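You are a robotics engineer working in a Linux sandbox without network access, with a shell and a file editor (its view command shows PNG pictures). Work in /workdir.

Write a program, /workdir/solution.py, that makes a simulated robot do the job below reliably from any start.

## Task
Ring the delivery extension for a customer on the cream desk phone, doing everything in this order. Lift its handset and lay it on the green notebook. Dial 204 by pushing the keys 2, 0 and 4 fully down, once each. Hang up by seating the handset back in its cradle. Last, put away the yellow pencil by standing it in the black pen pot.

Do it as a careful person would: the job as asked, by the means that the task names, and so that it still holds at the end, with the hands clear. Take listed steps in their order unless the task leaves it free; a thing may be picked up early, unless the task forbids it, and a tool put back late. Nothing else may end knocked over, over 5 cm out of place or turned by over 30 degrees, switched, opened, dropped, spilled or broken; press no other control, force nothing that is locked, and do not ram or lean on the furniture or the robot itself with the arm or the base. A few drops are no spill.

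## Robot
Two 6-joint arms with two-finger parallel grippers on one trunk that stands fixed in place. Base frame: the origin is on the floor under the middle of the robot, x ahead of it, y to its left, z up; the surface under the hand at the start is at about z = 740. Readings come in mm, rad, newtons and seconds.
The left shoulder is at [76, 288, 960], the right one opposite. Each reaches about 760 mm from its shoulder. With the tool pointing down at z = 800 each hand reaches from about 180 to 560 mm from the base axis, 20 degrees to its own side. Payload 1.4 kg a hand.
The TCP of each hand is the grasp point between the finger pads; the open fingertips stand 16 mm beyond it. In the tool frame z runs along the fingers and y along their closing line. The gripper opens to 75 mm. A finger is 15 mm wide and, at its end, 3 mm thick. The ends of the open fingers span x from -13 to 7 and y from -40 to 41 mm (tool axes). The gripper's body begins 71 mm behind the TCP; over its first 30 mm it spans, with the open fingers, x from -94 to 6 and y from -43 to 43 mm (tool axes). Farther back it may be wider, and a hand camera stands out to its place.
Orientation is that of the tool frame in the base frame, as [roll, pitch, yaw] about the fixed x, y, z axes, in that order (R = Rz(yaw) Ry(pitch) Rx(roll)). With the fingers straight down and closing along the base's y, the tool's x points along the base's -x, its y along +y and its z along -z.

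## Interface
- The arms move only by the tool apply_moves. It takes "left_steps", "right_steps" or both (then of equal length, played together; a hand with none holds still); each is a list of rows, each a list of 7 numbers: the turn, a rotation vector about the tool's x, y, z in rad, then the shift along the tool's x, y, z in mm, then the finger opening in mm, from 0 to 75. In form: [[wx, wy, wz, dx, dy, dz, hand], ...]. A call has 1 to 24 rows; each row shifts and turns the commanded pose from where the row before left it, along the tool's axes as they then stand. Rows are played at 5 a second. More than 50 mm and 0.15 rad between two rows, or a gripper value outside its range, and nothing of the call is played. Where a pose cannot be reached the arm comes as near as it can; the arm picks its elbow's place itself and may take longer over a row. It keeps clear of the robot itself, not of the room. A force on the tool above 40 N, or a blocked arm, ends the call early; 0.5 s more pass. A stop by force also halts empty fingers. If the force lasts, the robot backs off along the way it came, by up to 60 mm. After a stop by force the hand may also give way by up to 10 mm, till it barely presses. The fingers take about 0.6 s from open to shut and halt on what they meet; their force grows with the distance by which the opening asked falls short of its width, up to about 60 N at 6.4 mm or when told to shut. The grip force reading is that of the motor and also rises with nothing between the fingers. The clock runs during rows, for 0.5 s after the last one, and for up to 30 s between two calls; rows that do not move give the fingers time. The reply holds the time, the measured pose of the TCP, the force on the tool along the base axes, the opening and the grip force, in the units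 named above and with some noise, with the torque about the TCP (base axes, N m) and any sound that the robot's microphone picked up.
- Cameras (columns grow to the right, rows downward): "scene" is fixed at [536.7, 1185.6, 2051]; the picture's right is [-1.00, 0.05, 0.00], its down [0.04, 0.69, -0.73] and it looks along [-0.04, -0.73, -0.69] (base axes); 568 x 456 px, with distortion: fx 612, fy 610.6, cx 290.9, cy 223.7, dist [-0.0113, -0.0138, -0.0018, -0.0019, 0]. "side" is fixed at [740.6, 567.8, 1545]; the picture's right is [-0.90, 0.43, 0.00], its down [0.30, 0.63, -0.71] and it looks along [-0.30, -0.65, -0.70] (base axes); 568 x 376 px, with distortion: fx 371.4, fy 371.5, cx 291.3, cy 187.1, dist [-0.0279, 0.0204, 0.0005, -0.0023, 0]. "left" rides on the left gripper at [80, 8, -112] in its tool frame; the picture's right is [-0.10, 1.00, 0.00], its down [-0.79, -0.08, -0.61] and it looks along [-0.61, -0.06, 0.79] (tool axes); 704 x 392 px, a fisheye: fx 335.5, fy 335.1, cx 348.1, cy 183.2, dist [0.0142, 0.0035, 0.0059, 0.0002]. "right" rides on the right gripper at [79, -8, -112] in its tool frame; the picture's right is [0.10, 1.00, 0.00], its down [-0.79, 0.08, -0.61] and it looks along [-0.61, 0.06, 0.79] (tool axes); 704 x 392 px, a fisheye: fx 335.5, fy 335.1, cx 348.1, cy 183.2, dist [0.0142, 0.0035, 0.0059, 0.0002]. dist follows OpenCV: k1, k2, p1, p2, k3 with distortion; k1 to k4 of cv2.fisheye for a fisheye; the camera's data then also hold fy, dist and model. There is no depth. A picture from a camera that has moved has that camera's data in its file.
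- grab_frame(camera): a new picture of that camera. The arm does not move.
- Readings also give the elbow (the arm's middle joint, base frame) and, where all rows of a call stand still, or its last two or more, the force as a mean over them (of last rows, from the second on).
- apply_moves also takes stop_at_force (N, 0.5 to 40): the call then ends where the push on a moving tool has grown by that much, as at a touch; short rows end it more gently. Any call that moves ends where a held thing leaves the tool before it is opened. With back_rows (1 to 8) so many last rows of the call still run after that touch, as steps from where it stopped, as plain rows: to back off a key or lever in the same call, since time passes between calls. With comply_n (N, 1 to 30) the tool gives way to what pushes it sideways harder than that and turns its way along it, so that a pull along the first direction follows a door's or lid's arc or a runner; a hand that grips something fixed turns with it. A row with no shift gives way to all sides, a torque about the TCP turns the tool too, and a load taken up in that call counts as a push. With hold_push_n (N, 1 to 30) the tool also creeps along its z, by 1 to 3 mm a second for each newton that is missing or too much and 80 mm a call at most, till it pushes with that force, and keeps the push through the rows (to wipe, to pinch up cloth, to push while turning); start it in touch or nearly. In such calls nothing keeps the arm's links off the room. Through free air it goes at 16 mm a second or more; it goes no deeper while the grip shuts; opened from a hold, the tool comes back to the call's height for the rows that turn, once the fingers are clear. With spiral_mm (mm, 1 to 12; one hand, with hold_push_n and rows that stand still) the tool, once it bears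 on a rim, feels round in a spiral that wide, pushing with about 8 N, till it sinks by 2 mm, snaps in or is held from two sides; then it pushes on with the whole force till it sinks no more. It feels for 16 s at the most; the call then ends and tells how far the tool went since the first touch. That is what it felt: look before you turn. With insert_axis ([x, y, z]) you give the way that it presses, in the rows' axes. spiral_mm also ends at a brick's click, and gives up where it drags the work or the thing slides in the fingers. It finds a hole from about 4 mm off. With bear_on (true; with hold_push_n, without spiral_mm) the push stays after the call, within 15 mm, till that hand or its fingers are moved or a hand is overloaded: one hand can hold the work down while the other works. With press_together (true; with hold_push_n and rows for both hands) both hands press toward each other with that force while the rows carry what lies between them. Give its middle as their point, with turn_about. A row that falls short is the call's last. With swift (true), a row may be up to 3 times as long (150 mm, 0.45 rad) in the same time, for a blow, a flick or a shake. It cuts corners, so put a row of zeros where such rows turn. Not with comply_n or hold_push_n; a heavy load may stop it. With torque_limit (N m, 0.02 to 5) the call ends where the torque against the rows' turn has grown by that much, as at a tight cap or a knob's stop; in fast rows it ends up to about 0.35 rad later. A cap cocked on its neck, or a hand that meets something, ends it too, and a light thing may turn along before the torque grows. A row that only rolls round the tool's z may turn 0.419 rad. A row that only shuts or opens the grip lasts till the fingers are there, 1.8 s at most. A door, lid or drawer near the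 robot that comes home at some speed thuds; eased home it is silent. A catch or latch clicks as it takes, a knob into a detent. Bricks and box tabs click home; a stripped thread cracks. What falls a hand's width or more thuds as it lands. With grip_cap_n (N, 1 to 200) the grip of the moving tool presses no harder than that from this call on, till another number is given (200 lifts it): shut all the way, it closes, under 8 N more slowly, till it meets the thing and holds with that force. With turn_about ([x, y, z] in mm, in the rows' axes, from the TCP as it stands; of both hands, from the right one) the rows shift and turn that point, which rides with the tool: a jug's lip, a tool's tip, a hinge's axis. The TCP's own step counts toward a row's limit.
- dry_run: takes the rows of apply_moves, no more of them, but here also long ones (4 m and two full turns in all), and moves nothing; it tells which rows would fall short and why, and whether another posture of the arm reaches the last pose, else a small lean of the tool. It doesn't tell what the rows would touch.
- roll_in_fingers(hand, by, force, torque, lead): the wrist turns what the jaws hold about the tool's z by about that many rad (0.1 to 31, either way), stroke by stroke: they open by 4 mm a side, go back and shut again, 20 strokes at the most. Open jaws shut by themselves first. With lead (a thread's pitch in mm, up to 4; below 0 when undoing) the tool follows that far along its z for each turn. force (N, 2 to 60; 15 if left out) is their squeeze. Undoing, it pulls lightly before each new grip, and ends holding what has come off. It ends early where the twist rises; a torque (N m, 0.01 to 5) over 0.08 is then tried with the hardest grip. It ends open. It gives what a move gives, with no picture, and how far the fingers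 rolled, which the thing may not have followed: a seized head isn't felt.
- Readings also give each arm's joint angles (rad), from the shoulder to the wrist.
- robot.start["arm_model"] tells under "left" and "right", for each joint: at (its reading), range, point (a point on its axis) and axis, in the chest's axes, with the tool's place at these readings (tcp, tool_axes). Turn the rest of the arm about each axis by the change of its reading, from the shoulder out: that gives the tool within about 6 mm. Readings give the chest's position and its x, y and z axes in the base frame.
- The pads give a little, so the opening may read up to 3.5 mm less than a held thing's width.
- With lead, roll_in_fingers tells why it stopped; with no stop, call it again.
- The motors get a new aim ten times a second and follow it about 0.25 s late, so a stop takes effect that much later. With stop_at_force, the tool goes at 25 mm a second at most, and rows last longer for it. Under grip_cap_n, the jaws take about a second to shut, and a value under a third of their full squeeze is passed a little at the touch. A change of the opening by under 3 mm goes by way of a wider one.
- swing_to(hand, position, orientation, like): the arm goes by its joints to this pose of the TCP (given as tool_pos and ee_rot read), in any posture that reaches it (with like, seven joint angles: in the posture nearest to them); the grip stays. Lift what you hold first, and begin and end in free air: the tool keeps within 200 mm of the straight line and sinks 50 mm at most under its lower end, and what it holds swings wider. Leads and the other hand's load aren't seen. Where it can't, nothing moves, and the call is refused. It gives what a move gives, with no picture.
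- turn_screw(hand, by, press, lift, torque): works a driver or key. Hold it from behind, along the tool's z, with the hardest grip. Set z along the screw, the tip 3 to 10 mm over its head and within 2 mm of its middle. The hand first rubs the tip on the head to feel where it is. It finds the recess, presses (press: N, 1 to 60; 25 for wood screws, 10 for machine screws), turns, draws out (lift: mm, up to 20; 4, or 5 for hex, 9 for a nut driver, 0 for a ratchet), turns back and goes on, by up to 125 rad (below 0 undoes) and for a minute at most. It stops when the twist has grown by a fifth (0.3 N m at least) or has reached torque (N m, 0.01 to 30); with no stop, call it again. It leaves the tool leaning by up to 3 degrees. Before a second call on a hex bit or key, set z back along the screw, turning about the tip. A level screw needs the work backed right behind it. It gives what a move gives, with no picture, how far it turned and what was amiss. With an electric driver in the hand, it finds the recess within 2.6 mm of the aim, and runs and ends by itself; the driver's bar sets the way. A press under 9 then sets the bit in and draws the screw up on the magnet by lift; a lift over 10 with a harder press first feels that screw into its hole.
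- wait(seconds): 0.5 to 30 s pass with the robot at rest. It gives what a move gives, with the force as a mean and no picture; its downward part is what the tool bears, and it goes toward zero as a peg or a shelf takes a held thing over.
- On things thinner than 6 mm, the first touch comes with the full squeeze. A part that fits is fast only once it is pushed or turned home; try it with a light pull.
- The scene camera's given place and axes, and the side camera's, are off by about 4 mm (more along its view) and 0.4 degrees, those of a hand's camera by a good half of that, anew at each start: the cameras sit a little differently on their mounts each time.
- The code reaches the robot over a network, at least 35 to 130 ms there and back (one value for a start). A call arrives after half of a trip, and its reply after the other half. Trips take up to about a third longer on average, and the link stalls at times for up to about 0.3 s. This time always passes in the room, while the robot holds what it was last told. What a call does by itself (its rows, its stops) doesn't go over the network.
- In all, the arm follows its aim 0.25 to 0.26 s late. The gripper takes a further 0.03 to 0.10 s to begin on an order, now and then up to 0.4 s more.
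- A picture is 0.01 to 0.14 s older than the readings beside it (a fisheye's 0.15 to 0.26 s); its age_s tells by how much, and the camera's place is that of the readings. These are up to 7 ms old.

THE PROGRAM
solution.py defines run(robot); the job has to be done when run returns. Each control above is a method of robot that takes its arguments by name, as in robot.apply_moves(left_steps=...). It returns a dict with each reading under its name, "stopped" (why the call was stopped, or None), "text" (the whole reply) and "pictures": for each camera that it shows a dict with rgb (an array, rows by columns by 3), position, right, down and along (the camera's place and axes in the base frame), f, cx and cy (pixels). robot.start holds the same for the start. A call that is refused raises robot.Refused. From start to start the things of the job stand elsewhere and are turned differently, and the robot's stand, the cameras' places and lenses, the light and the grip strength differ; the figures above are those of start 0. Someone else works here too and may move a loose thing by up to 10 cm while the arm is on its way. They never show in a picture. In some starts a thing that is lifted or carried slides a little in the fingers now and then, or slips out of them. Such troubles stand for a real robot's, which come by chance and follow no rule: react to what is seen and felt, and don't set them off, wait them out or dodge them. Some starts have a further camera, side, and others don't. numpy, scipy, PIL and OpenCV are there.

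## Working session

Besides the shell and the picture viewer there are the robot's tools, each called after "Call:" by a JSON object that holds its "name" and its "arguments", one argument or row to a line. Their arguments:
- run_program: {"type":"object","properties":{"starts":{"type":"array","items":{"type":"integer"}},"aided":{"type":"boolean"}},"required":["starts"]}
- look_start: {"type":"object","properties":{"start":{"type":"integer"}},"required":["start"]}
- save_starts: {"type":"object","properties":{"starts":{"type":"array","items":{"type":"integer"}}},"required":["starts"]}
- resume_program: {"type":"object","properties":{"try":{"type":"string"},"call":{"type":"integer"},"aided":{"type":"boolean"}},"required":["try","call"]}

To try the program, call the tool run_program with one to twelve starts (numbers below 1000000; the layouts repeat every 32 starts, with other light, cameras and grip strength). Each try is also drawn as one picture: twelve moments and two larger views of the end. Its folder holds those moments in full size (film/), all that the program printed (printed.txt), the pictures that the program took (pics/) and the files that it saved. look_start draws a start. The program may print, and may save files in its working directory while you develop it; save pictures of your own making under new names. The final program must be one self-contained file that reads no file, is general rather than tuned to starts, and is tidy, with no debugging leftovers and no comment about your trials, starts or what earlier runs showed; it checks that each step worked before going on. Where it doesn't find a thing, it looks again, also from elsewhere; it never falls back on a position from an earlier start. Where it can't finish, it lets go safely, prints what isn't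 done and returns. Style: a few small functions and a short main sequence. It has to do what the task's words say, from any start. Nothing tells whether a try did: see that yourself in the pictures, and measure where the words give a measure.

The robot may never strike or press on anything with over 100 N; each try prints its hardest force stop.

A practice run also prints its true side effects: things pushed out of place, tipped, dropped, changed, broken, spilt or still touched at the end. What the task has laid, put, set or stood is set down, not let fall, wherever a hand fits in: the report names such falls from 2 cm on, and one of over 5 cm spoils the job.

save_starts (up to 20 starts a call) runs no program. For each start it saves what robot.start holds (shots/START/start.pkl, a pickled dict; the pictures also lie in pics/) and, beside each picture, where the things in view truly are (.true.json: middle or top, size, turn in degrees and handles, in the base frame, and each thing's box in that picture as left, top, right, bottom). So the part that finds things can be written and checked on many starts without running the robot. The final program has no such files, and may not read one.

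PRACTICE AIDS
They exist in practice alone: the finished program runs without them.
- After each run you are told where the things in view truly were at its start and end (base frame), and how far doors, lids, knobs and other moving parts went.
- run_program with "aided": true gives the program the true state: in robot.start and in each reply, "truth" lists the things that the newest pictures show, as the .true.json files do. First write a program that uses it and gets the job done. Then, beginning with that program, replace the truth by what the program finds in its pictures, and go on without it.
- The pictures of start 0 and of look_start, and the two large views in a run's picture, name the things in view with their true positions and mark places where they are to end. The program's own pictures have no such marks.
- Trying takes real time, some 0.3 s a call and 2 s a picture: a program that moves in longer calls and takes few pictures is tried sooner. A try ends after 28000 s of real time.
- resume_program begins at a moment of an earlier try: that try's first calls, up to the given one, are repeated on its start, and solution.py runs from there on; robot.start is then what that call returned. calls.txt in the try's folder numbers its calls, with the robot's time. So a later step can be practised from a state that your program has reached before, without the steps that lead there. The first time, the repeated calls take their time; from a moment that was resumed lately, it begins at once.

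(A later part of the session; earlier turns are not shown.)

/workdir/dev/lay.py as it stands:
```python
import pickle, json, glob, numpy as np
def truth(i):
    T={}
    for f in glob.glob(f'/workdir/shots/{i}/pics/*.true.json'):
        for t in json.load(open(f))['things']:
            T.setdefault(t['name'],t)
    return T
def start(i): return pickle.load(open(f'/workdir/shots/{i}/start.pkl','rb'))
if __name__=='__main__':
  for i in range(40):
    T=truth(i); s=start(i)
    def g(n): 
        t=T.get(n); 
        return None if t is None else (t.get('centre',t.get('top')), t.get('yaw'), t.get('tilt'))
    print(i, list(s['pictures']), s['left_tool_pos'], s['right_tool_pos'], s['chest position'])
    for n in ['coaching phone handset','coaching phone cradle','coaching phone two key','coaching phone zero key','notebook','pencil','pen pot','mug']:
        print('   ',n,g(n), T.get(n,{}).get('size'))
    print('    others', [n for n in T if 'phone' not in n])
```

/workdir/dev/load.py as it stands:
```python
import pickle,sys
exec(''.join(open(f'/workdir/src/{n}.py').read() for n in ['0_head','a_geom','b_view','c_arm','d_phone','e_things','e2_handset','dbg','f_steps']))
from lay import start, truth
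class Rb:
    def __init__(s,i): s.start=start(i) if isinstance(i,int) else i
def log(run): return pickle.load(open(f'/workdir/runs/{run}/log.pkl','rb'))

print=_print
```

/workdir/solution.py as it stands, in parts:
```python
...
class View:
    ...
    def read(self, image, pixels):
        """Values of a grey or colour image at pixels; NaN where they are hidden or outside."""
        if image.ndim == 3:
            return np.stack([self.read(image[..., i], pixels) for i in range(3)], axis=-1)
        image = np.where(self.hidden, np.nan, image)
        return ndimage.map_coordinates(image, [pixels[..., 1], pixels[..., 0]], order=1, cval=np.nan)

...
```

```bash
cd /workdir && ls && cat build.sh && cat src/f_steps.py
```

```text
build.sh
dev
pics
runs
shots
solution.py
src
start0
#!/bin/sh
# build.sh [final | extra.py]
cd /workdir
if [ "$1" = final ]; then
  cat src/0_head.py src/a_geom.py src/b_view.py src/c_arm.py src/d_phone.py src/e_things.py src/e2_handset.py src/f_steps.py | grep -v '^ *@\?DEBUG' > solution.py
else
  cat src/0_head.py src/a_geom.py src/b_view.py src/c_arm.py src/d_phone.py src/e_things.py src/e2_handset.py src/dbg.py src/f_steps.py $1 > solution.py
fi
python3 -c "import ast;ast.parse(open('/workdir/solution.py').read())"; wc -l solution.py


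# ---------------------------------------------------------------- moving the handset
# A grasp is the tool's pose in the handset's frame.

GRASPS = [hand_pose([along, 0, height], 0, pitch) for pitch, along, height in
          [(75, 0, 27), (65, 0, 27), (65, -15, 27), (60, -15, 27), (60, -27, 27), (60, -34, 32)]]
ODD_GRASPS = [shift(along, 0, 27 + abs(lean) / 5) @ turn("x", lean) @ hand_pose([0, 0, 0], 0, pitch)
              for lean in (0, 12, -12, 24, -24, 35, -35)
              for pitch, along in [(75, 0), (90, 0), (60, -15), (105, 15), (60, -35), (120, 35)]]


def choose(arms, options):
    """The first arm that reaches all the poses of one of its options, and that option; else the nearest miss."""
    misses = []
    for arm in arms:
        if arm.phone is None:
            find_phone(arm)
        for option, poses in options(arm):
            misses.append((max(arm.solve(T)[1] for T in poses), arm, option))
            if misses[-1][0] < 0.5:
                DEBUG("chose", arm.side, len(misses))
                return arm, option
        arm.park()
    miss, arm, option = min(misses, key=lambda entry: entry[0], default=(np.inf, None, None))
    DEBUG("nearest miss", miss, arm and arm.side)
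    if miss > 10:
        raise Unfinished("neither arm reaches")
    return arm, option


def resting_pose(arm, notebook, *grasps):
    """The handset lengthwise on the notebook, turned as little as may be; None if out of reach."""
    natural, top = heading(-arm.phone[:3, 2]) - 10, notebook @ shift(0, 0, NOTEBOOK.heights[0])
    poses = [(top @ turn("z", end + skew), skew) for end in (0, 180) for skew in range(-24, 25, 4)]
    poses.sort(key=lambda p: abs((heading(p[0][:3, 0]) - natural + 180) % 360 - 180) + abs(p[1]) ** 2 / 30)
    return next((T for T, _ in poses if arm.reaches(*(shift(h * UP) @ T @ g for g in grasps for h in (0, 45)))), None)


def handset_options(arm):
    notebook = find(arm, NOTEBOOK)
    close_in(arm, [CRADLE @ GRASPS[0] @ shift(0, 0, -130)])
    for grasp in GRASPS:
        if resting_pose(arm, notebook, grasp) is not None:
            yield grasp, [arm.phone @ CRADLE @ shift(0, 0, -4) @ grasp]


def in_cradle(job):
    """Looks closely at the cradle. Tells whether the handset is in it, and notes how far it is off its seat."""
    arm = job.arm
    try:
        view = close_in(arm, [CRADLE @ job.grasp @ shift(0, 0, -80)])
    except Unfinished:
        return False  # a fallen handset may hide the keys
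    seat = arm.phone @ CRADLE
    fits = [fit_handset(view, seat @ shift(along, 0, 0), (0.01, 0.01, 1, 8, 4, 0.01)) for along in (0, 32)]
    score, seen = max(fits, key=lambda fit: fit[0])
    along = (inv(seat) @ seen)[0, 3]
    job.seated, job.display = score > 0.5 and abs(along - 1) < 2.5, read_display(arm, view)
    job.seat = CRADLE @ shift(along * (score > 0.5 and along > 5), 0, 0)
    rough = fit_handset(view, arm.phone @ job.seat, (2, 3, 3, 8, 6, 4))[0]
    DEBUG("seated?", job.seated, score, along, "rough", rough, [round(fit[0], 2) for fit in fits])
    DEBUG_HANDSET("seat", score, seat)
    arm.move(seat @ job.grasp @ shift(0, 0, -130))
    return max(score, rough) > 0.5


def on_notebook(job):
    """Looks down on where the handset should lie. Tells whether it does, with both ends on the notebook."""
    view = job.arm.look_down(job.handset[:3, 3])
    green, notebook = spot(view, NOTEBOOK, job.notebook)
    flat = shift(*job.handset[:2, 3], DESK + NOTEBOOK.heights[0]) @ turn("z", heading(job.handset[:3, 0]))
    score, seen = fit_handset(view, flat, (1, 1, 4, 8, 8, 0.3))
    DEBUG_THING("under", NOTEBOOK, green, notebook)
    DEBUG_HANDSET("on notebook?", score, seen)
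    ends = abs(apply(inv(notebook) @ seen, [(-85, 0, 0), (85, 0, 0)])).max(axis=0)
    if green < 0.35 or score < 0.55 or ends[0] > NOTEBOOK.length / 2 or ends[1] > NOTEBOOK.width / 2 - 10:
        return False
    job.handset = seen if np.any(np.array(gap(seen, flat)) > [13, 5]) else flat
    return True


def locate_handset(job):
    """Looks where the handset was last, and then all round. Notes its pose and what it lies on."""
    arm, job.seated = job.arm, False
    arm.grip(64)
    if gap(job.handset, arm.phone @ CRADLE)[0] < 130 and in_cradle(job):
        job.place, job.handset = "cradle", arm.phone @ job.seat
        return
    arm.rise(230)
    if not (found := on_notebook(job)):
        job.handset = search_handset(arm, job.handset)
        found = on_notebook(job)
    job.place = "notebook" if found and arm.reaches(job.handset @ job.grasp, within=10) else "astray"
    DEBUG("place", job.place)


def take_from_cradle(job):
    arm, grasp = job.arm, job.seat @ job.grasp
    arm.move(arm.phone @ grasp @ shift(0, 0, -130))
    close_in(arm, [grasp @ shift(0, 0, -back) for back in (80, 35)])
    arm.settle(arm.phone @ grasp, step=12)
    see_phone(arm)
    DEBUG("at grasp", (inv(arm.phone @ CRADLE) @ arm.pose() @ inv(job.grasp))[:3, 3])
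    arm.settle(arm.phone @ grasp, step=12)
    arm.take(36, 50, apply(inv(job.grasp), HANDSET_BOX))
    DEBUG_HELD(arm, job.grasp)
    free = arm.phone @ job.seat @ shift(10, 0, 10) @ job.grasp
    arm.move(free, 6)
    arm.move(shift(45 * UP) @ free, 12)
    DEBUG_HELD(arm, job.grasp)


def take_from_desk(job):
    arm = job.arm
    if job.place == "astray":
        job.held_by = next((grasp for grasp in ODD_GRASPS if arm.reaches(job.handset @ grasp)), None)
        DEBUG("odd grasp", job.held_by is not None and job.held_by[:3, 2:].T.round(2).tolist())
        if job.held_by is None:
            raise Unfinished("the handset lies out of reach")
    arm.grip(72)
    for back in (150, 70):
        arm.settle(job.handset @ job.held_by @ shift(0, 0, -back), 2.5)
        score, seen = fit_handset(arm.look(), job.handset, (1, 3, 4, 2, 8, 5))
        DEBUG_HANDSET("near", score, seen)
        if score < (0.5 if back > 100 else 0.35) or abs((inv(job.handset) @ seen)[1, 3]) > 15:
            raise Lost
        if job.place == "astray":
            job.handset = seen
    arm.settle(job.handset @ job.held_by, step=15)
    arm.take(36, 54, apply(inv(job.held_by), HANDSET_BOX))
    DEBUG_HELD(arm, job.held_by)
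    arm.move(shift(70 * UP) @ arm.pose(), 15)


def put_on_notebook(job):
    """Lowers the handset until the notebook bears it."""
    arm = job.arm
    if (rest := resting_pose(arm, job.notebook, job.grasp, job.held_by)) is None:
        raise Unfinished("the notebook is out of reach")
    arm.move(shift(80 * UP) @ rest @ job.held_by, 25)
    arm.settle(shift(45 * UP) @ rest @ job.held_by, 3, 20)
    DEBUG_HELD(arm, job.held_by)
    arm.touch(shift(25 * UP) @ rest @ job.held_by, -UP, 48)
    DEBUG("touch", (arm.pose() - rest @ job.held_by)[:3, 3])
    arm.move(arm.pose())
    DEBUG_HELD(arm, job.held_by)


def lower_into_cradle(job):
    """Lowers the handset a little too far up the cradle. Tells whether it has gone down between the walls."""
    arm, aside = job.arm, 3
    for _ in range(4):
        close_in(arm, [CRADLE @ shift(13, aside, 50) @ job.held_by])
        job.held_by = see_hold(arm, job.held_by)
        if gap(job.held_by, job.grasp)[1] > 9:
            break
        close_in(arm, [CRADLE @ shift(13, aside, 24) @ job.held_by])
        DEBUG_HELD(arm, job.held_by)
        arm.touch(arm.phone @ CRADLE @ shift(13, aside, 17) @ job.held_by, -arm.phone[:3, 2], 32)
        see_phone(arm)
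        _, off, height = (inv(arm.phone @ CRADLE) @ arm.pose() @ inv(job.held_by))[:3, 3]
        DEBUG("touch", (inv(arm.phone @ CRADLE) @ arm.pose() @ inv(job.held_by))[:3, 3], "yaw", aside)
        if height < 6:
            return True
        aside = np.clip(aside - off, -5, 8)
    arm.move(arm.phone @ CRADLE @ shift(18, 0, 80) @ job.held_by, 15)
    return False


def put_in_cradle(job):
    """Lowers the handset into the cradle and slides it down to its stop; else lays it down for a new grasp."""
    arm = job.arm
    arm.move(arm.phone @ CRADLE @ shift(18, 0, 80) @ job.held_by, 25)
    if not lower_into_cradle(job):
        return put_on_notebook(job)
    up_the_face, start = arm.phone[:3, 1], shift(1.5 * arm.phone[:3, 2]) @ arm.pose()
    arm.move(start)
    arm.touch(shift(-4 * up_the_face) @ start, -up_the_face, 22)
    DEBUG("slide", (inv(arm.phone @ CRADLE) @ arm.pose() @ inv(job.held_by))[:3, 3])
    arm.move(arm.pose())
    DEBUG_HELD(arm, job.held_by)


def carry_handset(job, put):
    """Takes the handset from where it lies and puts it down, and then sees what has become of it."""
    arm, job.held_by = job.arm, job.grasp
    with suppress(Lost):
        take_from_cradle(job) if job.place == "cradle" else take_from_desk(job)
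        put(job)
    arm.grip(64)
    job.handset = arm.pose() @ inv(job.held_by)
    DEBUG("let go at", job.handset[:3, 3])
    arm.move(arm.pose() @ shift(0, 0, -60), 15)
    locate_handset(job)


def lay_handset(job):
    for _ in range(5):
        if job.place == "notebook":
            return
        job.notebook = find(job.arm, NOTEBOOK)
        job.arm.grip(64)
        carry_handset(job, put_on_notebook)
    raise Unfinished("the handset would not stay on the notebook")


def hang_up(job):
    """Seats the handset, until it lies at its stop and the display no longer shows the call."""
    call = job.display
    locate_handset(job)
    for _ in range(4):
        lay_handset(job)
        carry_handset(job, put_in_cradle)
        DEBUG("display", likeness(call, job.display))
        if job.seated and digits_shown(job.display) > 0 and not likeness(call, job.display) > 0.5:
            return
    raise Unfinished("the handset would not sit in its cradle")


# ---------------------------------------------------------------- dialling

NUMBER = "204"


def pointer_for(arm, key):
    """The tool's pose with its shut tip on a key, in the phone's frame; None if out of reach.

    It is the steepest that the arm reaches, so that the wrist stays above the things on the desk."""
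    side = np.sign(arm.shoulder[1])
    for lean, yaw in product(range(20, -16, -5), (12, 20)):
        pointer = (shift(*KEYS[key], 0) @ turn("y", -side * yaw) @ hand_pose([0, 0, 0], 90, 90 + lean, -side * 90)
                   @ shift(4 - TIP[0], 0, -TIP[2]))
        if arm.reaches(arm.phone @ shift(0, 0, -14) @ pointer, arm.phone @ shift(0, 0, 25) @ pointer):
            return pointer
    return None


def keypad_options(arm):
    pointers = [pointer_for(arm, key) for key in NUMBER]
    if all(pointer is not None for pointer in pointers):
        yield pointers, [arm.phone @ pointer for pointer in pointers]


def press_key(arm, pointer):
    """Pushes a key until it clicks and on to its stop, and lets go of it at once, so that it cannot bounce."""
    arm.move(arm.phone @ shift(0, 0, 13) @ pointer)
    since_click = 0
    for lag in arm.creep(arm.phone @ shift(0, 0, 7) @ pointer, -arm.phone[:3, 2], 28, 1.3):
        since_click += since_click > 0 or "click" in arm.readings["text"]
        if lag > (3.5 if since_click > 3 else 10):
            break
    DEBUG(" push", since_click, lag, (inv(arm.phone) @ arm.pose() - pointer)[:3, 3])
    arm.withdraw(shift(arm.phone[:3, :3] @ [0, 12, 25]) @ arm.pose())
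    arm.move(arm.phone @ shift(0, 15, 35) @ pointer)


def key_in(job, arm, pointer, digits):
    """Presses a key if the display shows so many digits. Tells whether it then shows one more."""
    for presses in range(4):
        job.display = read_display(arm, close_in(arm, [shift(0, 0, 20) @ pointer]))
        shown = digits_shown(job.display)
        if shown != digits or presses == 3:
            return presses > 0 and shown == digits + 1
        press_key(arm, pointer)


def dial(job):
    """Dials the number. Tells whether the call went through."""
    job.arm.park()
    arm, pointers = choose(job.arms[::-1], keypad_options)
    arm.grip(0)
    arm.move(arm.phone @ shift(0, 30, 100) @ pointers[0])
    close_in(arm, [shift(0, 10, 55) @ pointers[0]])
    answered = all(key_in(job, arm, pointer, digits) for digits, pointer in enumerate(pointers))
    arm.move(arm.phone @ shift(0, 30, 100) @ pointers[-1])
    arm.park()
    return answered


# ---------------------------------------------------------------- the pencil
# It is taken near one end; `pinch` is the tool's pose in a frame at the other end, with x along the pencil.

PINCHES = [shift(147, 0, 0) @ hand_pose([0, 0, 0], yaw, pitch) @ shift(-corner, 0, -16)
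           for yaw, pitch, corner in [(0, 112, -5), (0, 105, -5), (0, 98, -5), (0, 90, -5), (180, 57, 7)]]


def standing(pot, yaw, height, lean=0):
    """The pencil's frame when it stands over the pot's middle."""
    return shift(pot[:3, 3] + height * UP) @ turn("z", yaw) @ turn("y", lean - 90) @ shift(0, 0, -3.5)


def clearance(tool, pot):
    """How far the open gripper stays from the pot and the pens that lean out of it."""
    points = apply(inv(pot) @ tool, np.vstack([*finger_corners(34), BODY]))
    aside = abs(points[:, :2]).max(axis=1)
    return min(np.maximum(aside - 39, points[:, 2] - 95).min(), np.maximum(aside - 58, points[:, 2] - 128).min() + 4)


def pot_yaw(arm, pot, pinch):
    """The direction from which the arm can stand the pencil in the pot, or None."""
    for yaw in arm.bearing(pot[:3, 3]) + np.array([0, 30, -30, 60, -60, 90, -90, 120, -120]):
        if arm.reaches(*(standing(pot, yaw, height, lean) @ pinch for height, lean in [(-5, 0), (0, 12), (140, 0)])):
            return yaw
    return None


def pencil_options(arm, pencil, pot):
    for room, pinch, end in product((12, 3), PINCHES, (0, 180)):
        grasp = turn("z", end) @ shift(-91, 0, 0) @ pinch
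        if clearance(pencil @ grasp, pot) > room and pot_yaw(arm, pot, pinch) is not None:
            yield (grasp, pinch), [pencil @ grasp, pencil @ shift(0, 0, 35) @ grasp]


def take_pencil(arm, pencil, grasp):
    """Comes down over the pencil, seeing it anew, feels for the desk and pinches it."""
    arm.grip(34)
    arm.move(pencil @ shift(0, 0, 200) @ grasp)
    for height in (130, 45):
        arm.settle(pencil @ shift(0, 0, height) @ grasp, 2.5)
        score, seen = spot(arm.look(), PENCIL, pencil)
        DEBUG_THING("near", PENCIL, score, seen)
        if score < 0.45 or gap(seen, pencil)[0] > 35 or abs(seen[:3, 0] @ pencil[:3, 0]) < 0.95:
            raise Lost
        pencil = seen if seen[:3, 0] @ pencil[:3, 0] > 0 else seen @ turn("z", 180)
    arm.settle(pencil @ shift(0, 0, 24) @ grasp, 1.5, 15)
    arm.touch(pencil @ shift(0, 0, 16) @ grasp, -UP, 40)
    DEBUG("touch", (inv(pencil) @ arm.pose() @ inv(grasp))[:3, 3])
    arm.move(arm.pose())
    arm.take(2.5, 11)
    arm.move(shift(35 * UP) @ arm.pose(), 12)


def put_in_pot(arm, pot, pinch):
    """Stands the pencil on the pot's floor, and leans it toward a wall before letting go."""
    DEBUG_HELD(arm, pinch, "pencil")
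    arm.rise(160)
    tool = arm.pose()
    arm.move(shift(pot[:3, 3] + 230 * UP - apply(tool @ inv(pinch), [100, 0, 0])) @ tool)
    last, (score, pot) = pot, spot(arm.look(), POT, pot, (110, 110))
    DEBUG_THING("over", POT, score, pot)
    DEBUG_HELD(arm, pinch, "pencil")
    if score < 0.4 or gap(pot, last)[0] > 30 or (yaw := pot_yaw(arm, pot, pinch)) is None:
        raise Lost
    arm.settle(standing(pot, yaw, 150) @ pinch, 3, 25)
    arm.settle(standing(pot, yaw, 110) @ pinch, 2, 15)
    DEBUG_HELD(arm, pinch, "pencil")
    arm.settle(standing(pot, yaw, 45) @ pinch, 2, 10)
    arm.touch(standing(pot, yaw, 22) @ pinch, -UP, 36)
    DEBUG("touch", (arm.pose() @ inv(pinch))[:3, 3])
    upright = shift(UP) @ arm.pose()
    foot = shift((upright @ inv(pinch))[:3, 3]) @ frame(pot[:3, :3])
    leans = [foot @ turn(axis, angle) @ inv(foot) @ upright for axis in "xy" for angle in (19, -19)]
    leans.sort(key=lambda T: -T[:3, 3] @ upright[:3, 2])
    arm.settle(next((T for T in leans if arm.reaches(T)), upright), 3, 10)
    DEBUG_HELD(arm, pinch, "pencil")
    arm.grip(34)
    arm.move(shift(50 * UP) @ arm.pose() @ shift(0, 0, -70), 15)


def pencil_in_pot(arm, pot):
    """Looks into the pot's mouth for the pencil's yellow."""
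    arm.grip(75)
    view = arm.look_down(pot[:3, 3] + POT.heights[-1] * UP, 330)
    score, pot = spot(view, POT, pot)
    x, y, _ = np.moveaxis(apply(pot, np.mgrid[-32:33, -32:33, 0:1].T[0]), -1, 0)
    yellow = np.nan_to_num(plan_view(view, yellowness(balanced(view)), x, y, POT.heights[-1])).mean()
    DEBUG("in pot?", score, yellow)
    DEBUG_TRUTH("stowed", "pencil")
    return score > POT.least_score and yellow > 0.03


def stow_pencil(job):
    job.arm.park()
    arms = sorted(job.arms[::-1], key=lambda arm: arm.phone is None)
    for _ in range(5):
        pot, pencil = find(arms[0], POT), find(arms[0], PENCIL)
        arm, (grasp, pinch) = choose(arms, lambda arm: pencil_options(arm, pencil, pot))
        DEBUG("pinch", pinch[:3, 2], "clear", clearance(pencil @ grasp, pot))
        with suppress(Lost):
            take_pencil(arm, pencil, grasp)
            put_in_pot(arm, pot, pinch)
        with suppress(Lost):
            arm.put_back()
        if pencil_in_pot(arm, pot):
            return
        arm.park()
    raise Unfinished("the pencil would not go into the pot")


# ---------------------------------------------------------------- the job

def get_ready(job):
    """Aligns the hands' cameras, finds the phone, and picks the arm and the grasp for the handset."""
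    for arm in job.arms[::-1]:
        arm.park()
    for arm in job.arms:
        arm.align_camera()
        arm.park()
    job.arm, job.grasp = choose(job.arms, handset_options)
    job.place, job.seat, job.handset = "cradle", CRADLE, job.arm.phone @ CRADLE


def ring(job):
    """Dials; after a wrong digit it hangs up and begins again."""
    for _ in range(2):
        if dial(job):
            return
        hang_up(job)
        lay_handset(job)
    if not dial(job):
        hang_up(job)
        raise Unfinished("the call did not go through")


STEPS = [("get ready", get_ready), ("lay the handset on the notebook", lay_handset), (f"dial {NUMBER}", ring),
         ("hang up", hang_up), ("stand the pencil in the pot", stow_pencil)]


@DEBUG_RUN
def run(robot):
    readings = dict(robot.start)
    job = SimpleNamespace(arms=[Arm(robot, side, readings) for side in ("left", "right")], display=None)
    for i, (_, step) in enumerate(STEPS):
        try:
            DEBUG("=====", step.__name__)
            step(job)
        except (Unfinished, robot.Refused) as reason:
            print(f"Not done: {', '.join(name for name, _ in STEPS[i:])} ({reason}).")
            break
    for arm in job.arms:
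        with suppress(Lost, robot.Refused):
            if arm.held:
                arm.put_back()
            arm.park()
```

```bash
cd /workdir && cat src/0_head.py src/c_arm.py && cat dev/kp.py
```

```text
"""Ring extension 204 on the desk phone, hang up, and put the pencil in its pot.

Lengths are in mm and angles in degrees; a pose is a 4 x 4 matrix in the base frame.
"""
from collections import namedtuple
from contextlib import suppress
from itertools import pairwise, product
from types import SimpleNamespace

import cv2
import numpy as np
from numpy.linalg import inv, norm
from scipy import ndimage
from scipy.optimize import least_squares
from scipy.spatial.transform import Rotation

DESK = 740.0
DESK_FRONT = 240


# ---------------------------------------------------------------- arms

JOINTS = [0, 1, 3, 4, 5, 6]
SLACK = np.array([2.5, 10, 6.5, 4, 3.5, 4]) / 1000  # rad by which friction lets each joint trail its aim
TIP = np.array([1.0, 0.0, 16.0])
FINGER = np.array([(x, y, z) for z, back, thick in [(16, -5, 3), (-15, -25, 8), (-45, -55, 18), (-71, -94, 24)]
                   for x in (back, 7) for y in (0, thick)])
FINGER_RIM = np.array([(-37.3, 0, -32.8), (-20.9, 0, -5.8), (-4.5, 0, 14.7), (6.8, 0, 14.4), (6.8, 2.6, 14.4),
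                       (7.5, 7, -13), (7.5, 9.8, -19.8), (7.5, 15.2, -32.8)])  # as its camera sees it
BODY = np.array([*product(range(-94, 8, 20), range(-48, 49, 16), (-62, -100, -140)),
                 *product((30, 60, 100), (-28, 0, 28), (-95, -135))])  # with the camera
UP = np.array([0.0, 0.0, 1.0])


def finger_corners(opening):
    """The corners of the two fingers, in the tool's frame."""
    return [(FINGER + [0, opening / 2, 0]) * [1, side, 1] for side in (1, -1)]


def finger_outline(eye):
    points, normals, tangents = [], [], []
    for side in (1, -1):
        for a, b in pairwise((FINGER_RIM + [0, 37.5, 0]) * [1, side, 1]):
            for point in np.linspace(a, b, int(norm(b - a) / 4) + 4)[1:-1]:
                points.append(point)
                normals.append(side * np.cross(b - a, point - eye))
                tangents.append(b - a)
    return np.array(points), unit(np.array(normals)), unit(np.array(tangents))


class Unfinished(Exception):
    """A step that could not be done."""


class Lost(Exception):
    """A thing has left the hand, or the place where it was seen."""


class Arm:
    """One arm. Its poses are true ones: the readings, corrected by what its camera has seen."""

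    def __init__(self, robot, side, readings):
        self.robot, self.side, self.readings = robot, side, readings
        model, chest = robot.start["arm_model"][side], np.array(robot.start["chest position"])
        self.zero, self.limits, self.axes = (np.array(model[k])[JOINTS] for k in ("at", "range", "axis"))
        self.pivots = np.array(model["point"])[JOINTS] + chest
        self.tool = frame(Rotation.from_matrix(np.transpose(model["tool_axes"])).as_matrix(), model["tcp"] + chest)
        self.mount = inv(self.read_pose()) @ camera_pose(robot.start["pictures"][side])
        self.offsets, self.base, self.sightings = np.zeros(6), np.zeros(3), []
        self.lead, self.pressing, self.opening, self.held, self.load = np.zeros(6), False, 75.0, 0, []
        self.shoulder, self.phone, self.taken_at = self.pivots[0], None, None
        self.keep_within(35)

    def keep_within(self, overreach):
        """Keeps the joints off their ends and the elbow bent: nearly straight, the readings go astray."""
        self.low, self.high = self.limits.T + np.array([[1], [-1]]) * [0.05, 0.05, 0.05, 0.17, 0.15, 0.05]
        self.low[2] = 0.24 + 2 * np.arccos(1 - (11 + max(0, overreach)) / 528)

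    def reading(self, name):
        return np.array(self.readings[f"{self.side}_{name}"])

    def read_pose(self):
        return frame(Rotation.from_euler("xyz", self.reading("ee_rot")).as_matrix(), self.reading("tool_pos"))

    def joints(self):
        return self.reading("joint angles")[JOINTS]

    def chain(self, q):
        """The tool's pose, and each joint's pivot and axis, at the joint angles q."""
        T, pivots, axes = np.eye(4), [], []
        for pivot, axis, R in zip(self.pivots, self.axes, rotation(self.axes * (q - self.zero)[:, None])):
            pivots.append(apply(T, pivot))
            axes.append(T[:3, :3] @ axis)
            T = T @ frame(R, pivot - R @ pivot)
        return T @ self.tool, np.array(pivots), np.array(axes)

    def true_pose(self, q):
        return shift(self.base) @ self.chain(q + self.offsets)[0]

    def pose(self):
        q = self.joints()
        return self.true_pose(q) @ inv(self.chain(q)[0]) @ self.read_pose()

    def solve(self, goal, q=(0, 0.3, 1.6, 0.6, 1.6, 0)):
        """The joint readings that come nearest to a true pose, and by how much they miss it."""
        q = np.array(q)
        low, high = np.minimum(self.low, q), np.maximum(self.high, q)
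        for _ in range(40):
            T, pivots, axes = self.chain(q + self.offsets)
            miss = np.r_[goal[:3, 3] - self.base - T[:3, 3], 200 * rotvec(goal[:3, :3] @ T[:3, :3].T)]
            if norm(miss) < 0.02:
                break
            jacobian = np.vstack([np.cross(axes, T[:3, 3] - pivots).T, 200 * axes.T])
            pull = jacobian.T @ miss
            jacobian[:, (q <= low) & (pull < 0) | (q >= high) & (pull > 0)] = 0
            step = np.linalg.solve(jacobian.T @ jacobian + 50 * np.eye(6), jacobian.T @ miss)
            q = np.clip(q + step * min(1, 0.4 / (abs(step).max() + 1e-9)), low, high)
            if abs(step).max() < 1e-5:
                break
        return q, norm(miss)

    def reaches(self, *goals, within=0.5):
        return all(self.solve(goal)[1] < within for goal in goals)

    def bearing(self, point):
        return heading(point - self.shoulder)

    def play(self, rows):
        rows = [[*map(float, row), float(self.opening)] for row in rows]
        self.readings.update(self.robot.apply_moves(**{f"{self.side}_steps": rows}))
        if self.held and ("left the tool" in self.readings["text"] or self.reading("opening") < self.held / 2):
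            self.held = 0
            raise Lost
        return self.readings["stopped"]

    def rows_through(self, aims):
        rows = []
        for A, B in pairwise(self.chain(q)[0] for q in aims):
            distance, angle = gap(A, B)
            parts = int(max(distance / 48, angle / 8.3)) + 1
            for i in range(parts):
                step = inv(between(A, B, i / parts)) @ between(A, B, (i + 1) / parts)
                rows.append(np.r_[rotvec(step[:3, :3]), step[:3, 3]])
        return rows

    def move(self, goal, step=35, lead=None):
        """Goes straight to a pose, `step` mm a row. Tells why it stopped early.

        Each joint's aim runs ahead of it by its slack, or by the given lead."""
        start = self.pose()
        distance, angle = gap(start, goal)
        path = [self.solve(start, self.joints())[0]]
        for t in np.linspace(0, 1, int(max(distance, 5 * angle) / step) + 2)[1:]:
            q, miss = self.solve(between(start, goal, t), path[-1])
            path.append(q)
        if miss > 50 and self.reaches(goal):
            path = np.linspace(path[0], self.solve(goal)[0], 2 * len(path))
        if lead is None:
            leads = SLACK * np.clip(np.diff(path, axis=0) / 0.002, -1, 1)
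            last = self.lead if self.pressing else np.clip(self.lead, -SLACK, SLACK)  # what lies beyond it is sag
            aims = [path[0] + last, path[0] + leads[0], *(path[1:] + leads)]
        else:
            aims = [path[0] + self.lead, path[-1] + lead]
        rows, self.lead, self.pressing = self.rows_through(aims), np.zeros(6), lead is not None
        for i in range(0, len(rows), 24):
            if self.play(rows[i:i + 24]):
                return self.readings["stopped"]
        self.lead = aims[-1] - self.solve(self.pose(), path[-1])[0]
        return None

    def settle(self, goal, within=1.2, step=35):
        """Moves to a pose and makes up for sag."""
        for _ in range(5):
            stopped = self.move(goal, step)
            distance, angle = gap(self.pose(), goal)
            DEBUG_MOVE(self, distance, angle)
            if stopped or max(distance, 2 * angle) < within:
                break
        return stopped

    def creep(self, start, way, reach, step=1.5):
        """Runs up to a pose and inches on, with no joint turning back. Yields how far the tool lags after each step."""
        self.move(start)
        lead = self.lead
        for depth in np.arange(step, reach, step):
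            if self.move(shift(way * depth) @ start, lead=lead):
                return
            yield depth - way @ (self.pose() - start)[:3, 3]

    def touch(self, start, way, reach, give=4):
        """Inches on until something holds the tool up."""
        for lag in self.creep(start, way, reach, 2):
            DEBUG_LAG(lag)
            if lag > give:
                break

    def withdraw(self, goal):
        """Leaves what it presses at one stroke, with all joints turning back together."""
        way = self.solve(goal, self.joints())[0] - self.solve(self.pose(), self.joints())[0]
        self.move(goal, lead=np.sign(way) * (abs(way) > 0.004) * SLACK * [1, 2.2, 1.5, 1, 1, 1])

    def grip(self, opening):
        self.opening, self.held = opening, 0
        self.play(np.zeros((3, 6)))

    def take(self, least, most, load=()):
        """Shuts the fingers on a thing whose width lies in that range; `load` are its corners in the tool's frame."""
        opening = self.opening
        self.grip(0)
        DEBUG("take", self.reading("opening"))
        if not least < self.reading("opening") < most:
            self.grip(opening)
            raise Lost
        self.held, self.load, self.taken_at = float(self.reading("opening")), load, self.pose()

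    def put_back(self):
        """Sets down what the hand still holds where it was taken, and lifts the hand clear."""
        if self.held:
            self.rise(220)
            self.move(shift((self.pose() - self.taken_at)[2, 3] * UP) @ self.taken_at, 25)
            self.settle(shift(45 * UP) @ self.taken_at, 3, 20)
            self.touch(shift(20 * UP) @ self.taken_at, -UP, 40)
            self.grip(self.held + 25)
        self.move(self.pose() @ shift(0, 0, -60), 20)
        self.rise(240)

    def picture(self):
        self.readings.update(self.robot.wait(seconds=0.5))
        return self.robot.grab_frame(camera=self.side)["pictures"][self.side]

    def look(self):
        """A view from the hand at rest, with the gripper and its load masked out."""
        view = View(self.picture(), self.pose() @ self.mount)
        for corners in [*finger_corners(self.reading("opening")), self.load if self.held else []]:
            for i in range(0, len(corners) - 4, 4):
                view.hide(corners[i:i + 8], self.pose())
        view.hidden[int(view.project(np.array([7.0, 0, -58]), self.pose())[1]):] = 1
        DEBUG_VIEW(self, view)
        return view

    def align_camera(self):
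        """Learns how the camera sits on the hand from where it sees the open fingers against the desk."""
        self.rise(200)
        self.grip(75)
        lightest = 0
        for x, y in [(330, 0.5), (330, 1.1), (400, 0.8), (280, 0.8)]:
            self.move(hand_pose([x, y * self.shoulder[1], DESK + 200], 0, 95))
            view = View(self.picture(), self.mount)
            lightest = np.maximum(lightest, np.sqrt(view.rgb.max(axis=2)))
            T, agree, seen = fit_edges(view, lightest, np.eye(4), finger_outline, (8, 6, 4, 2, 1.5), (0.15,) * 3 + (3,) * 3)
            DEBUG("align", self.side, agree, seen, apply(T, TIP) - TIP)
            if agree > 0.9 * seen:
                break
        self.mount = inv(T) @ self.mount

    def look_down(self, point, distance=410, aside=0):
        """A view from above that shows a point just over the fingertips."""
        hand = hand_pose((0, 0, 0), self.bearing(point) + aside, 84)
        self.move(shift(point - apply(hand @ self.mount, distance * unit(np.array([0, -0.2, 1])))) @ hand)
        return self.look()

    def rise(self, height=300):
        """Goes straight up until the tool is that high over the desk."""
        missing = DESK + height - self.pose()[2, 3]
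        if missing > 20:
            self.move(shift(missing * UP) @ self.pose())

    def park(self):
        self.rise(240)
        self.move(hand_pose(self.shoulder * [1, 1.05, 0] + [230, 0, DESK + 350], 0, 50))

    def calibrate(self, seen, height, upward):
        """Fits the joints' offsets to the sightings of a thing of known height and tilt. Returns its pose anew."""
        q, in_hand = self.joints(), inv(self.pose()) @ seen
        self.sightings.append((q, inv(self.true_pose(q)) @ seen, norm(in_hand[:3, 3]) / 250 + 0.7))
        home = np.array([0, 0.47, 1.63, 1.04, 1.57, 0])
        spread = np.r_[np.radians([1, 1, 1, 5, 2, 2]), 30, 30, 30]

        def misses(x):
            self.offsets, self.base = np.split(x * spread, [6])
            out = [x, (self.true_pose(home) - self.chain(home)[0])[:3, 3] / 6]
            for q, sighting, doubt in self.sightings[-12:]:
                T = self.true_pose(q) @ sighting
                out.append(np.r_[np.degrees(T[:2, :3] @ upward) / 0.5, (T[2, 3] - height) / 2.5] / doubt)
            return np.concatenate(out)

        misses(least_squares(misses, np.r_[self.offsets, self.base] / spread, loss="soft_l1", f_scale=2).x)
        self.keep_within(self.base[0])
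        return self.pose() @ in_hand


exec(open('load.py').read())
run=sys.argv[1]; L=log(run)
np.set_printoptions(precision=2,suppress=True,linewidth=200)
for rng in sys.argv[2:]:
    a,b=map(int,rng.split('-'))
    v=[v for v in L['views'] if v['n']<=a][-1]; P=v['phone']; side=v['side']
    ref=None
    for i in range(a-1,b):
        n,k,o=L['log'][i]
        if n!='apply_moves': continue
        p=np.array(o[f'{side}_tool_pos']); R=Rotation.from_euler('xyz',o[f'{side}_ee_rot']).as_matrix(); tip=p+R@[-3,0,16]
        if ref is None: ref=tip
        r=np.array(k[f'{side}_steps'])
        print(i+1,round(o['time'],1),len(r),'cmd',P[:3,:3].T@R@r[:,3:6].sum(0),'tip',P[:3,:3].T@(tip-ref),'q',np.array(o[f'{side}_joint angles'])[JOINTS]*1000,'F',P[:3,:3].T@o[f'{side}_wrist_force'],[x for x in o['text'].split('\n') if 'heard' in x])
    print()
```

```bash
cd /workdir && ls runs | tail -15; ls runs/024_start242 | head; cd dev; python3 kp.py 024_start242 112-130 258-274; grep -n "push\|digits\|=====" ../runs/024_start242/debug.txt | head -60
```

```text
022_start232
022_start233
022_start234
022_start235
023_start128
024_start236
024_start237
024_start238
024_start239
024_start240
024_start241
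024_start242
024_start243
024_start244
024_start245
calls.txt
debug.txt
film
film.png
log.pkl
pics
printed.txt
solution.py
114 131.4 3 cmd [ -3.24 -51.7    8.68] tip [0. 0. 0.] q [ 510. 1119. 1016.  387. 1674. 1887.] F [ 4.8  -4.13  7.44] []
117 133.6 2 cmd [ 0.91  0.93 -7.16] tip [-2.73 -3.69 -5.89] q [ 503. 1152.  976.  398. 1646. 1881.] F [ 4.59 -4.55  8.26] []
118 134.6 2 cmd [ 0.91  3.34 -6.4 ] tip [ -1.99   1.41 -11.47] q [ 494. 1182.  916.  421. 1641. 1876.] F [-0.03 -0.91  2.5 ] []
119 135.6 1 cmd [ 0.12 -1.72 -2.17] tip [ -1.37  -2.09 -14.63] q [ 494. 1192.  916.  412. 1641. 1876.] F [ 4.66 -5.36 10.32] []
120 136.3 1 cmd [-0.01 -0.   -1.3 ] tip [ -1.36  -2.11 -14.77] q [ 494. 1192.  916.  412. 1641. 1876.] F [ 1.53 -2.58  5.43] []
121 137.1 1 cmd [-0.01 -0.01 -1.3 ] tip [ -1.66  -2.84 -17.33] q [ 494. 1203.  904.  414. 1641. 1876.] F [ 5.36 -5.78 10.51] []
122 137.9 1 cmd [-0.01 -0.   -1.29] tip [ -2.89  -1.41 -18.97] q [ 494. 1213.  888.  414. 1641. 1876.] F [ 2.91 -4.13  6.5 ] []
123 138.6 1 cmd [-0.01 -0.   -1.29] tip [ -2.69  -1.41 -18.97] q [ 492. 1213.  888.  414. 1639. 1876.] F [ 2.72 -3.74  5.26] []
124 139.4 1 cmd [-0.01 -0.   -1.29] tip [ -3.18  -1.3  -19.76] q [ 492. 1220.  873.  422. 1639. 1876.] F [ 3.99 -4.88  7.72] ['heard: click']
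125 140.3 1 cmd [-0.02 -0.   -1.3 ] tip [ -3.09  -1.31 -19.9 ] q [ 492. 1222.  871.  424. 1637. 1874.] F [ 4.4  -3.86  7.27] []
126 141.1 1 cmd [-0.01 -0.01 -1.3 ] tip [ -3.44  -1.21 -20.4 ] q [ 492. 1230.  852.  438. 1637. 1874.] F [ 4.28 -4.16  9.36] []
127 141.8 1 cmd [-0.01 -0.02 -1.3 ] tip [ -3.25  -1.36 -20.73] q [ 490. 1236.  840.  450. 1634. 1871.] F [ 7.7  -7.58 15.94] []
128 142.6 1 cmd [-0.   -0.02 -1.29] tip [ -3.35  -1.18 -20.67] q [ 490. 1237.  836.  454. 1634. 1871.] F [ 4.08 -3.78 10.46] []
129 143.4 1 cmd [-3.35 24.99 39.26] tip [-1.37  8.09  3.24] q [ 497. 1136.  942.  456. 1635. 1876.] F [-4.09  4.19 -8.29] []
130 144.3 2 cmd [ 1.58 -0.85  7.88] tip [ 0.85 11.95 11.39] q [ 499. 1093. 1000.  435. 1642. 1883.] F [-3.11  4.28 -6.38] []

259 283.8 3 cmd [  2.86 -14.68 -40.32] tip [0. 0. 0.] q [ 496. 1089. 1012.  243. 1717. 1861.] F [ 2.45 -2.11  4.72] []
260 284.8 2 cmd [ 0.98 -1.39 -1.92] tip [ 2.03  0.23 -1.74] q [ 489. 1093. 1011.  241. 1710. 1861.] F [ 3.58 -4.43  7.19] []
263 286.9 2 cmd [ 1.36 -1.53 -7.46] tip [ 2.87 -0.06 -8.97] q [ 485. 1127.  956.  265. 1710. 1854.] F [ 2.05 -2.19  4.66] []
264 287.9 2 cmd [-1.16 -0.95 -5.73] tip [  1.02   0.09 -15.36] q [ 483. 1164.  904.  279. 1710. 1854.] F [ 0.81 -0.69  0.98] []
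265 288.7 1 cmd [ 0.52 -1.71 -1.07] tip [  1.22   0.08 -15.5 ] q [ 483. 1164.  904.  279. 1710. 1854.] F [-0.72  1.39 -1.04] []
266 289.4 1 cmd [ 0.01 -0.01 -1.29] tip [  2.81  -1.75 -17.69] q [ 480. 1173.  892.  291. 1705. 1854.] F [-1.81  1.74 -0.22] []
267 290.2 1 cmd [-0.    0.01 -1.3 ] tip [  2.71  -2.92 -18.79] q [ 480. 1176.  888.  291. 1705. 1854.] F [ 3.57 -2.96  6.21] []
268 290.9 1 cmd [-0.    0.01 -1.31] tip [  1.89  -3.28 -21.45] q [ 480. 1189.  874.  291. 1705. 1854.] F [ 5.81 -6.21  9.33] []
269 291.8 1 cmd [ 0.01 -0.   -1.29] tip [  1.58  -2.58 -22.  ] q [ 478. 1196.  859.  300. 1705. 1854.] F [ 0.01 -0.66  1.27] ['heard: click']
270 292.6 1 cmd [-0.    0.01 -1.31] tip [  1.67  -2.83 -22.05] q [ 478. 1197.  855.  307. 1703. 1854.] F [ 4.2  -4.28  8.88] []
271 293.4 1 cmd [ 0.01 -0.01 -1.28] tip [  1.95  -2.95 -22.4 ] q [ 478. 1201.  850.  309. 1702. 1854.] F [ 7.56 -8.05 14.02] []
272 294.2 1 cmd [-0.01  0.   -1.31] tip [  1.84  -2.77 -22.34] q [ 478. 1203.  845.  314. 1702. 1854.] F [ 4.8  -4.85  8.78] []
273 294.9 1 cmd [-0.  -0.  -1.3] tip [  1.94  -2.69 -22.49] q [ 476. 1206.  833.  325. 1698. 1852.] F [ 4.4  -4.85  8.79] []
274 295.7 1 cmd [-1.63 24.   38.6 ] tip [4.48 6.46 1.01] q [ 483. 1110.  925.  342. 1703. 1861.] F [ -7.84   8.03 -11.04] []

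1:[0] ===== get_ready
14:[33] ===== lay_handset
31:[79] ===== ring
44:[107]  push 5 4.02 [ 0.1  0.8 -0.7]
52:[128]  push 5 4.61 [-1.4 -0.8 -1.4]
102:[273]  push 5 4.24 [ 0.4 -0.8 -0.5]
155:[442]  push 4 4.25 [ 0.   2.1 -1.7]
163:[468]  push 4 4.93 [-0.6  2.1 -1.1]
171:[489]  push 4 4.57 [-1.   4.4 -1.4]
175:[499] ===== hang_up
203:[572] ===== stow_pencil
```

```bash
cd /workdir && cat src/dbg.py; cat dev/ex10.py; cat runs/024_start242/printed.txt | tail -20; sed -n 110,130p runs/024_start242/calls.txt | cut -c1-220
```

```text
import pickle
np.set_printoptions(precision=1, suppress=True, linewidth=170)
LOG=[]; VIEWS=[]; STATE={'truth':{}, 'n':0, 'moves':[]}
NAMES={'green notebook':'notebook','yellow pencil':'pencil','pen pot':'pen pot','handset':'coaching phone handset'}
OUT=open('debug.txt','w')
_print=print
def print(*a,**k):
    _print(*a,**k,file=OUT,flush=True)
def DEBUG(*a):
    print('[%d]'%STATE['n'],*[round(float(x),2) if isinstance(x,(float,np.floating)) else x for x in a])
def DEBUG_MOVE(arm,d,a): STATE['moves'].append((STATE['n'],round(float(d),1),round(float(a),1)))
def DEBUG_LAG(x): print('%.1f'%x,end=' '); return x
def DEBUG_VIEW(arm,view):
    VIEWS.append(dict(n=STATE['n'],side=arm.side,picture=view.picture,pose=view.pose.copy(),hidden=view.hidden.copy(),tool=arm.pose(),phone=arm.phone,truth=dict(STATE['truth']),opening=float(arm.reading('opening'))))
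def true_phone():
    t=STATE['truth'].get('coaching phone cradle')
    if t:
        yaw=t['yaw']+90; c=apply(shift(t['top'])@turn('z',yaw),[-32.6,-103,0]); return phone_pose(c[0],c[1],yaw)
def DEBUG_PHONE(arm,view):
    VIEWS[-1].update(pose=view.pose.copy(),tool=arm.pose(),phone=arm.phone)
    P=true_phone()
    DEBUG(arm.side,'offs',np.degrees(arm.offsets),arm.base,'phone',arm.phone[:3,3] if P is None else (arm.phone-P)[:3,3],round(heading(-arm.phone[:3,2]),1))
def DEBUG_THING(tag,thing,score,pose):
    t=STATE['truth'].get(NAMES.get(thing.name))
    DEBUG(tag,thing.name,score,None if pose is None else (pose[:2,3].round().tolist(),round(heading(pose[:3,0]))),t and (t['centre'],t['yaw'],t['tilt']))
def DEBUG_TRUTH(tag,name):
    t=STATE['truth'].get(NAMES.get(name,name)); DEBUG(tag,name,t and (t['centre'],t['yaw'],t['tilt']))
def true_handset(t): return shift(t['centre'])@turn('z',t['yaw']+90)@turn('y',-t['tilt'])@shift(0,0,-19.5)
def DEBUG_HANDSET(tag,score,T):
    t=STATE['truth'].get('coaching phone handset'); e=None
    if t:
        Tt=true_handset(t); D=shift(0,0,-27)@inv(Tt)@T@shift(0,0,27); e=np.r_[D[:3,3],np.degrees(rotvec(D[:3,:3]))]
    DEBUG(tag,'handset',score,T[:3,3],round(heading(T[:3,0])),round(np.degrees(np.arcsin(T[2,0]))),'err',e)
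def DEBUG_HELD(arm, grasp, name="handset"):
    if not STATE['truth']: return
    arm.look()
    if name=="handset": return DEBUG_HANDSET('held',float(arm.reading('opening')),arm.pose() @ inv(grasp))
    T = arm.pose() @ inv(grasp) @ shift(91, 0, 3.5)
    DEBUG_TRUTH(f"held {arm.reading('opening')} est {T[:3, 3]} {heading(T[:3, 0]):.0f} {np.degrees(np.arcsin(T[2, 0])):.0f}", name)
def DEBUG_RUN(f):
    def g(robot):
        try: f(Spy(robot))
        except Exception:
            import traceback; print(traceback.format_exc()); _print(traceback.format_exc())
        finally: save()
    return g
class Spy:
    def __init__(s,r):
        s.r=r; s.start=r.start; s.Refused=r.Refused; s.note(r.start)
    def note(s,out):
        for t in out.get('truth') or []: STATE['truth'][t['name']]=t
    def __getattr__(s,n):
        def f(**k):
            out=getattr(s.r,n)(**k); STATE['n']+=1; s.note(out)
            LOG.append((n,k,{a:b for a,b in out.items() if a!='pictures' or k.get('camera') in ('scene','side')}))
            extra=[x for x in out['text'].split('\n') if not x.startswith(('time','left_','right_','chest','taken','stops so')) and 'joints allow' not in x]
            if extra or out['stopped']: DEBUG('  !',out.get('time'),out['stopped'],extra)
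            return out
        return f
def save(): pickle.dump(dict(log=LOG,views=VIEWS,moves=STATE['moves']),open('log.pkl','wb'))

# experiment: push the keys much harder, to see how far they go
def press_key(arm, pointer):
    arm.move(arm.phone @ shift(0, 0, 13) @ pointer)
    for lag in arm.creep(arm.phone @ shift(0, 0, 7) @ pointer, -arm.phone[:3, 2], 40, 1.3):
        DEBUG('lag',lag,arm.reading('wrist_force'))
        if lag > 14: break
    arm.withdraw(shift(arm.phone[:3, :3] @ [0, 12, 25]) @ arm.pose())
    arm.move(arm.phone @ shift(0, 15, 35) @ pointer)
STEPS[2:]=[('dial',dial)]
110 128.0 s apply_moves
111 129.1 s apply_moves
112 130.2 s wait
113 130.2 s grab_frame
114 131.4 s apply_moves
115 132.5 s wait
116 132.6 s grab_frame
117 133.6 s apply_moves
118 134.6 s apply_moves
119 135.6 s apply_moves
120 136.3 s apply_moves
121 137.1 s apply_moves
122 137.9 s apply_moves
123 138.6 s apply_moves
124 139.4 s apply_moves
125 140.3 s apply_moves
126 141.1 s apply_moves
127 141.8 s apply_moves
128 142.6 s apply_moves
129 143.4 s apply_moves
130 144.3 s apply_moves
```

```bash
cd /workdir && cp solution.py dev/solution_dev_v5.py && cd dev && cat load.py && python3 - <<'E'
exec(open('load.py').read())
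L=log('024_start242')
rows={i+1:k for i,(n,k,o) in enumerate(L['log']) if n=='apply_moves' and (123<=i<131 or 265<=i<276)}
src='''
import numpy as np
ROWS=%r
def show(tag,o):
    print(tag,o.get('time'),o.get('right_tool_pos'),[x for x in o['text'].split('\\n') if 'heard' in x])
    for t in o.get('truth') or []:
        if 'key' in t['name'] and not any(c in t['name'] for c in '204'): continue
        if 'phone' in t['name'] or 'display' in t['name'] or 'text' in t['name']: print('   ',t['name'],t.get('centre'),t.get('size'),{a:b for a,b in t.items() if a not in ('name','centre','size','box','top','yaw','tilt','handles')})
def run(robot):
    t=robot.start['time']
    ks=[k for k in ROWS if (k<200)==(t<200)]
    show('start',robot.grab_frame(camera='right'))
    for k in ks:
        show(k,robot.apply_moves(**ROWS[k]))
        show(' pic',robot.grab_frame(camera='right'))
''' % rows
open('../solution.py','w').write(src)
print(sorted(rows))
E
```

```text
import pickle,sys
exec(''.join(open(f'/workdir/src/{n}.py').read() for n in ['0_head','a_geom','b_view','c_arm','d_phone','e_things','e2_handset','dbg','f_steps']))
from lay import start, truth
class Rb:
    def __init__(s,i): s.start=start(i) if isinstance(i,int) else i
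def log(run): return pickle.load(open(f'/workdir/runs/{run}/log.pkl','rb'))

print=_print
[124, 125, 126, 127, 128, 129, 130, 131, 266, 267, 268, 269, 270, 271, 272, 273, 274, 275, 276]
```

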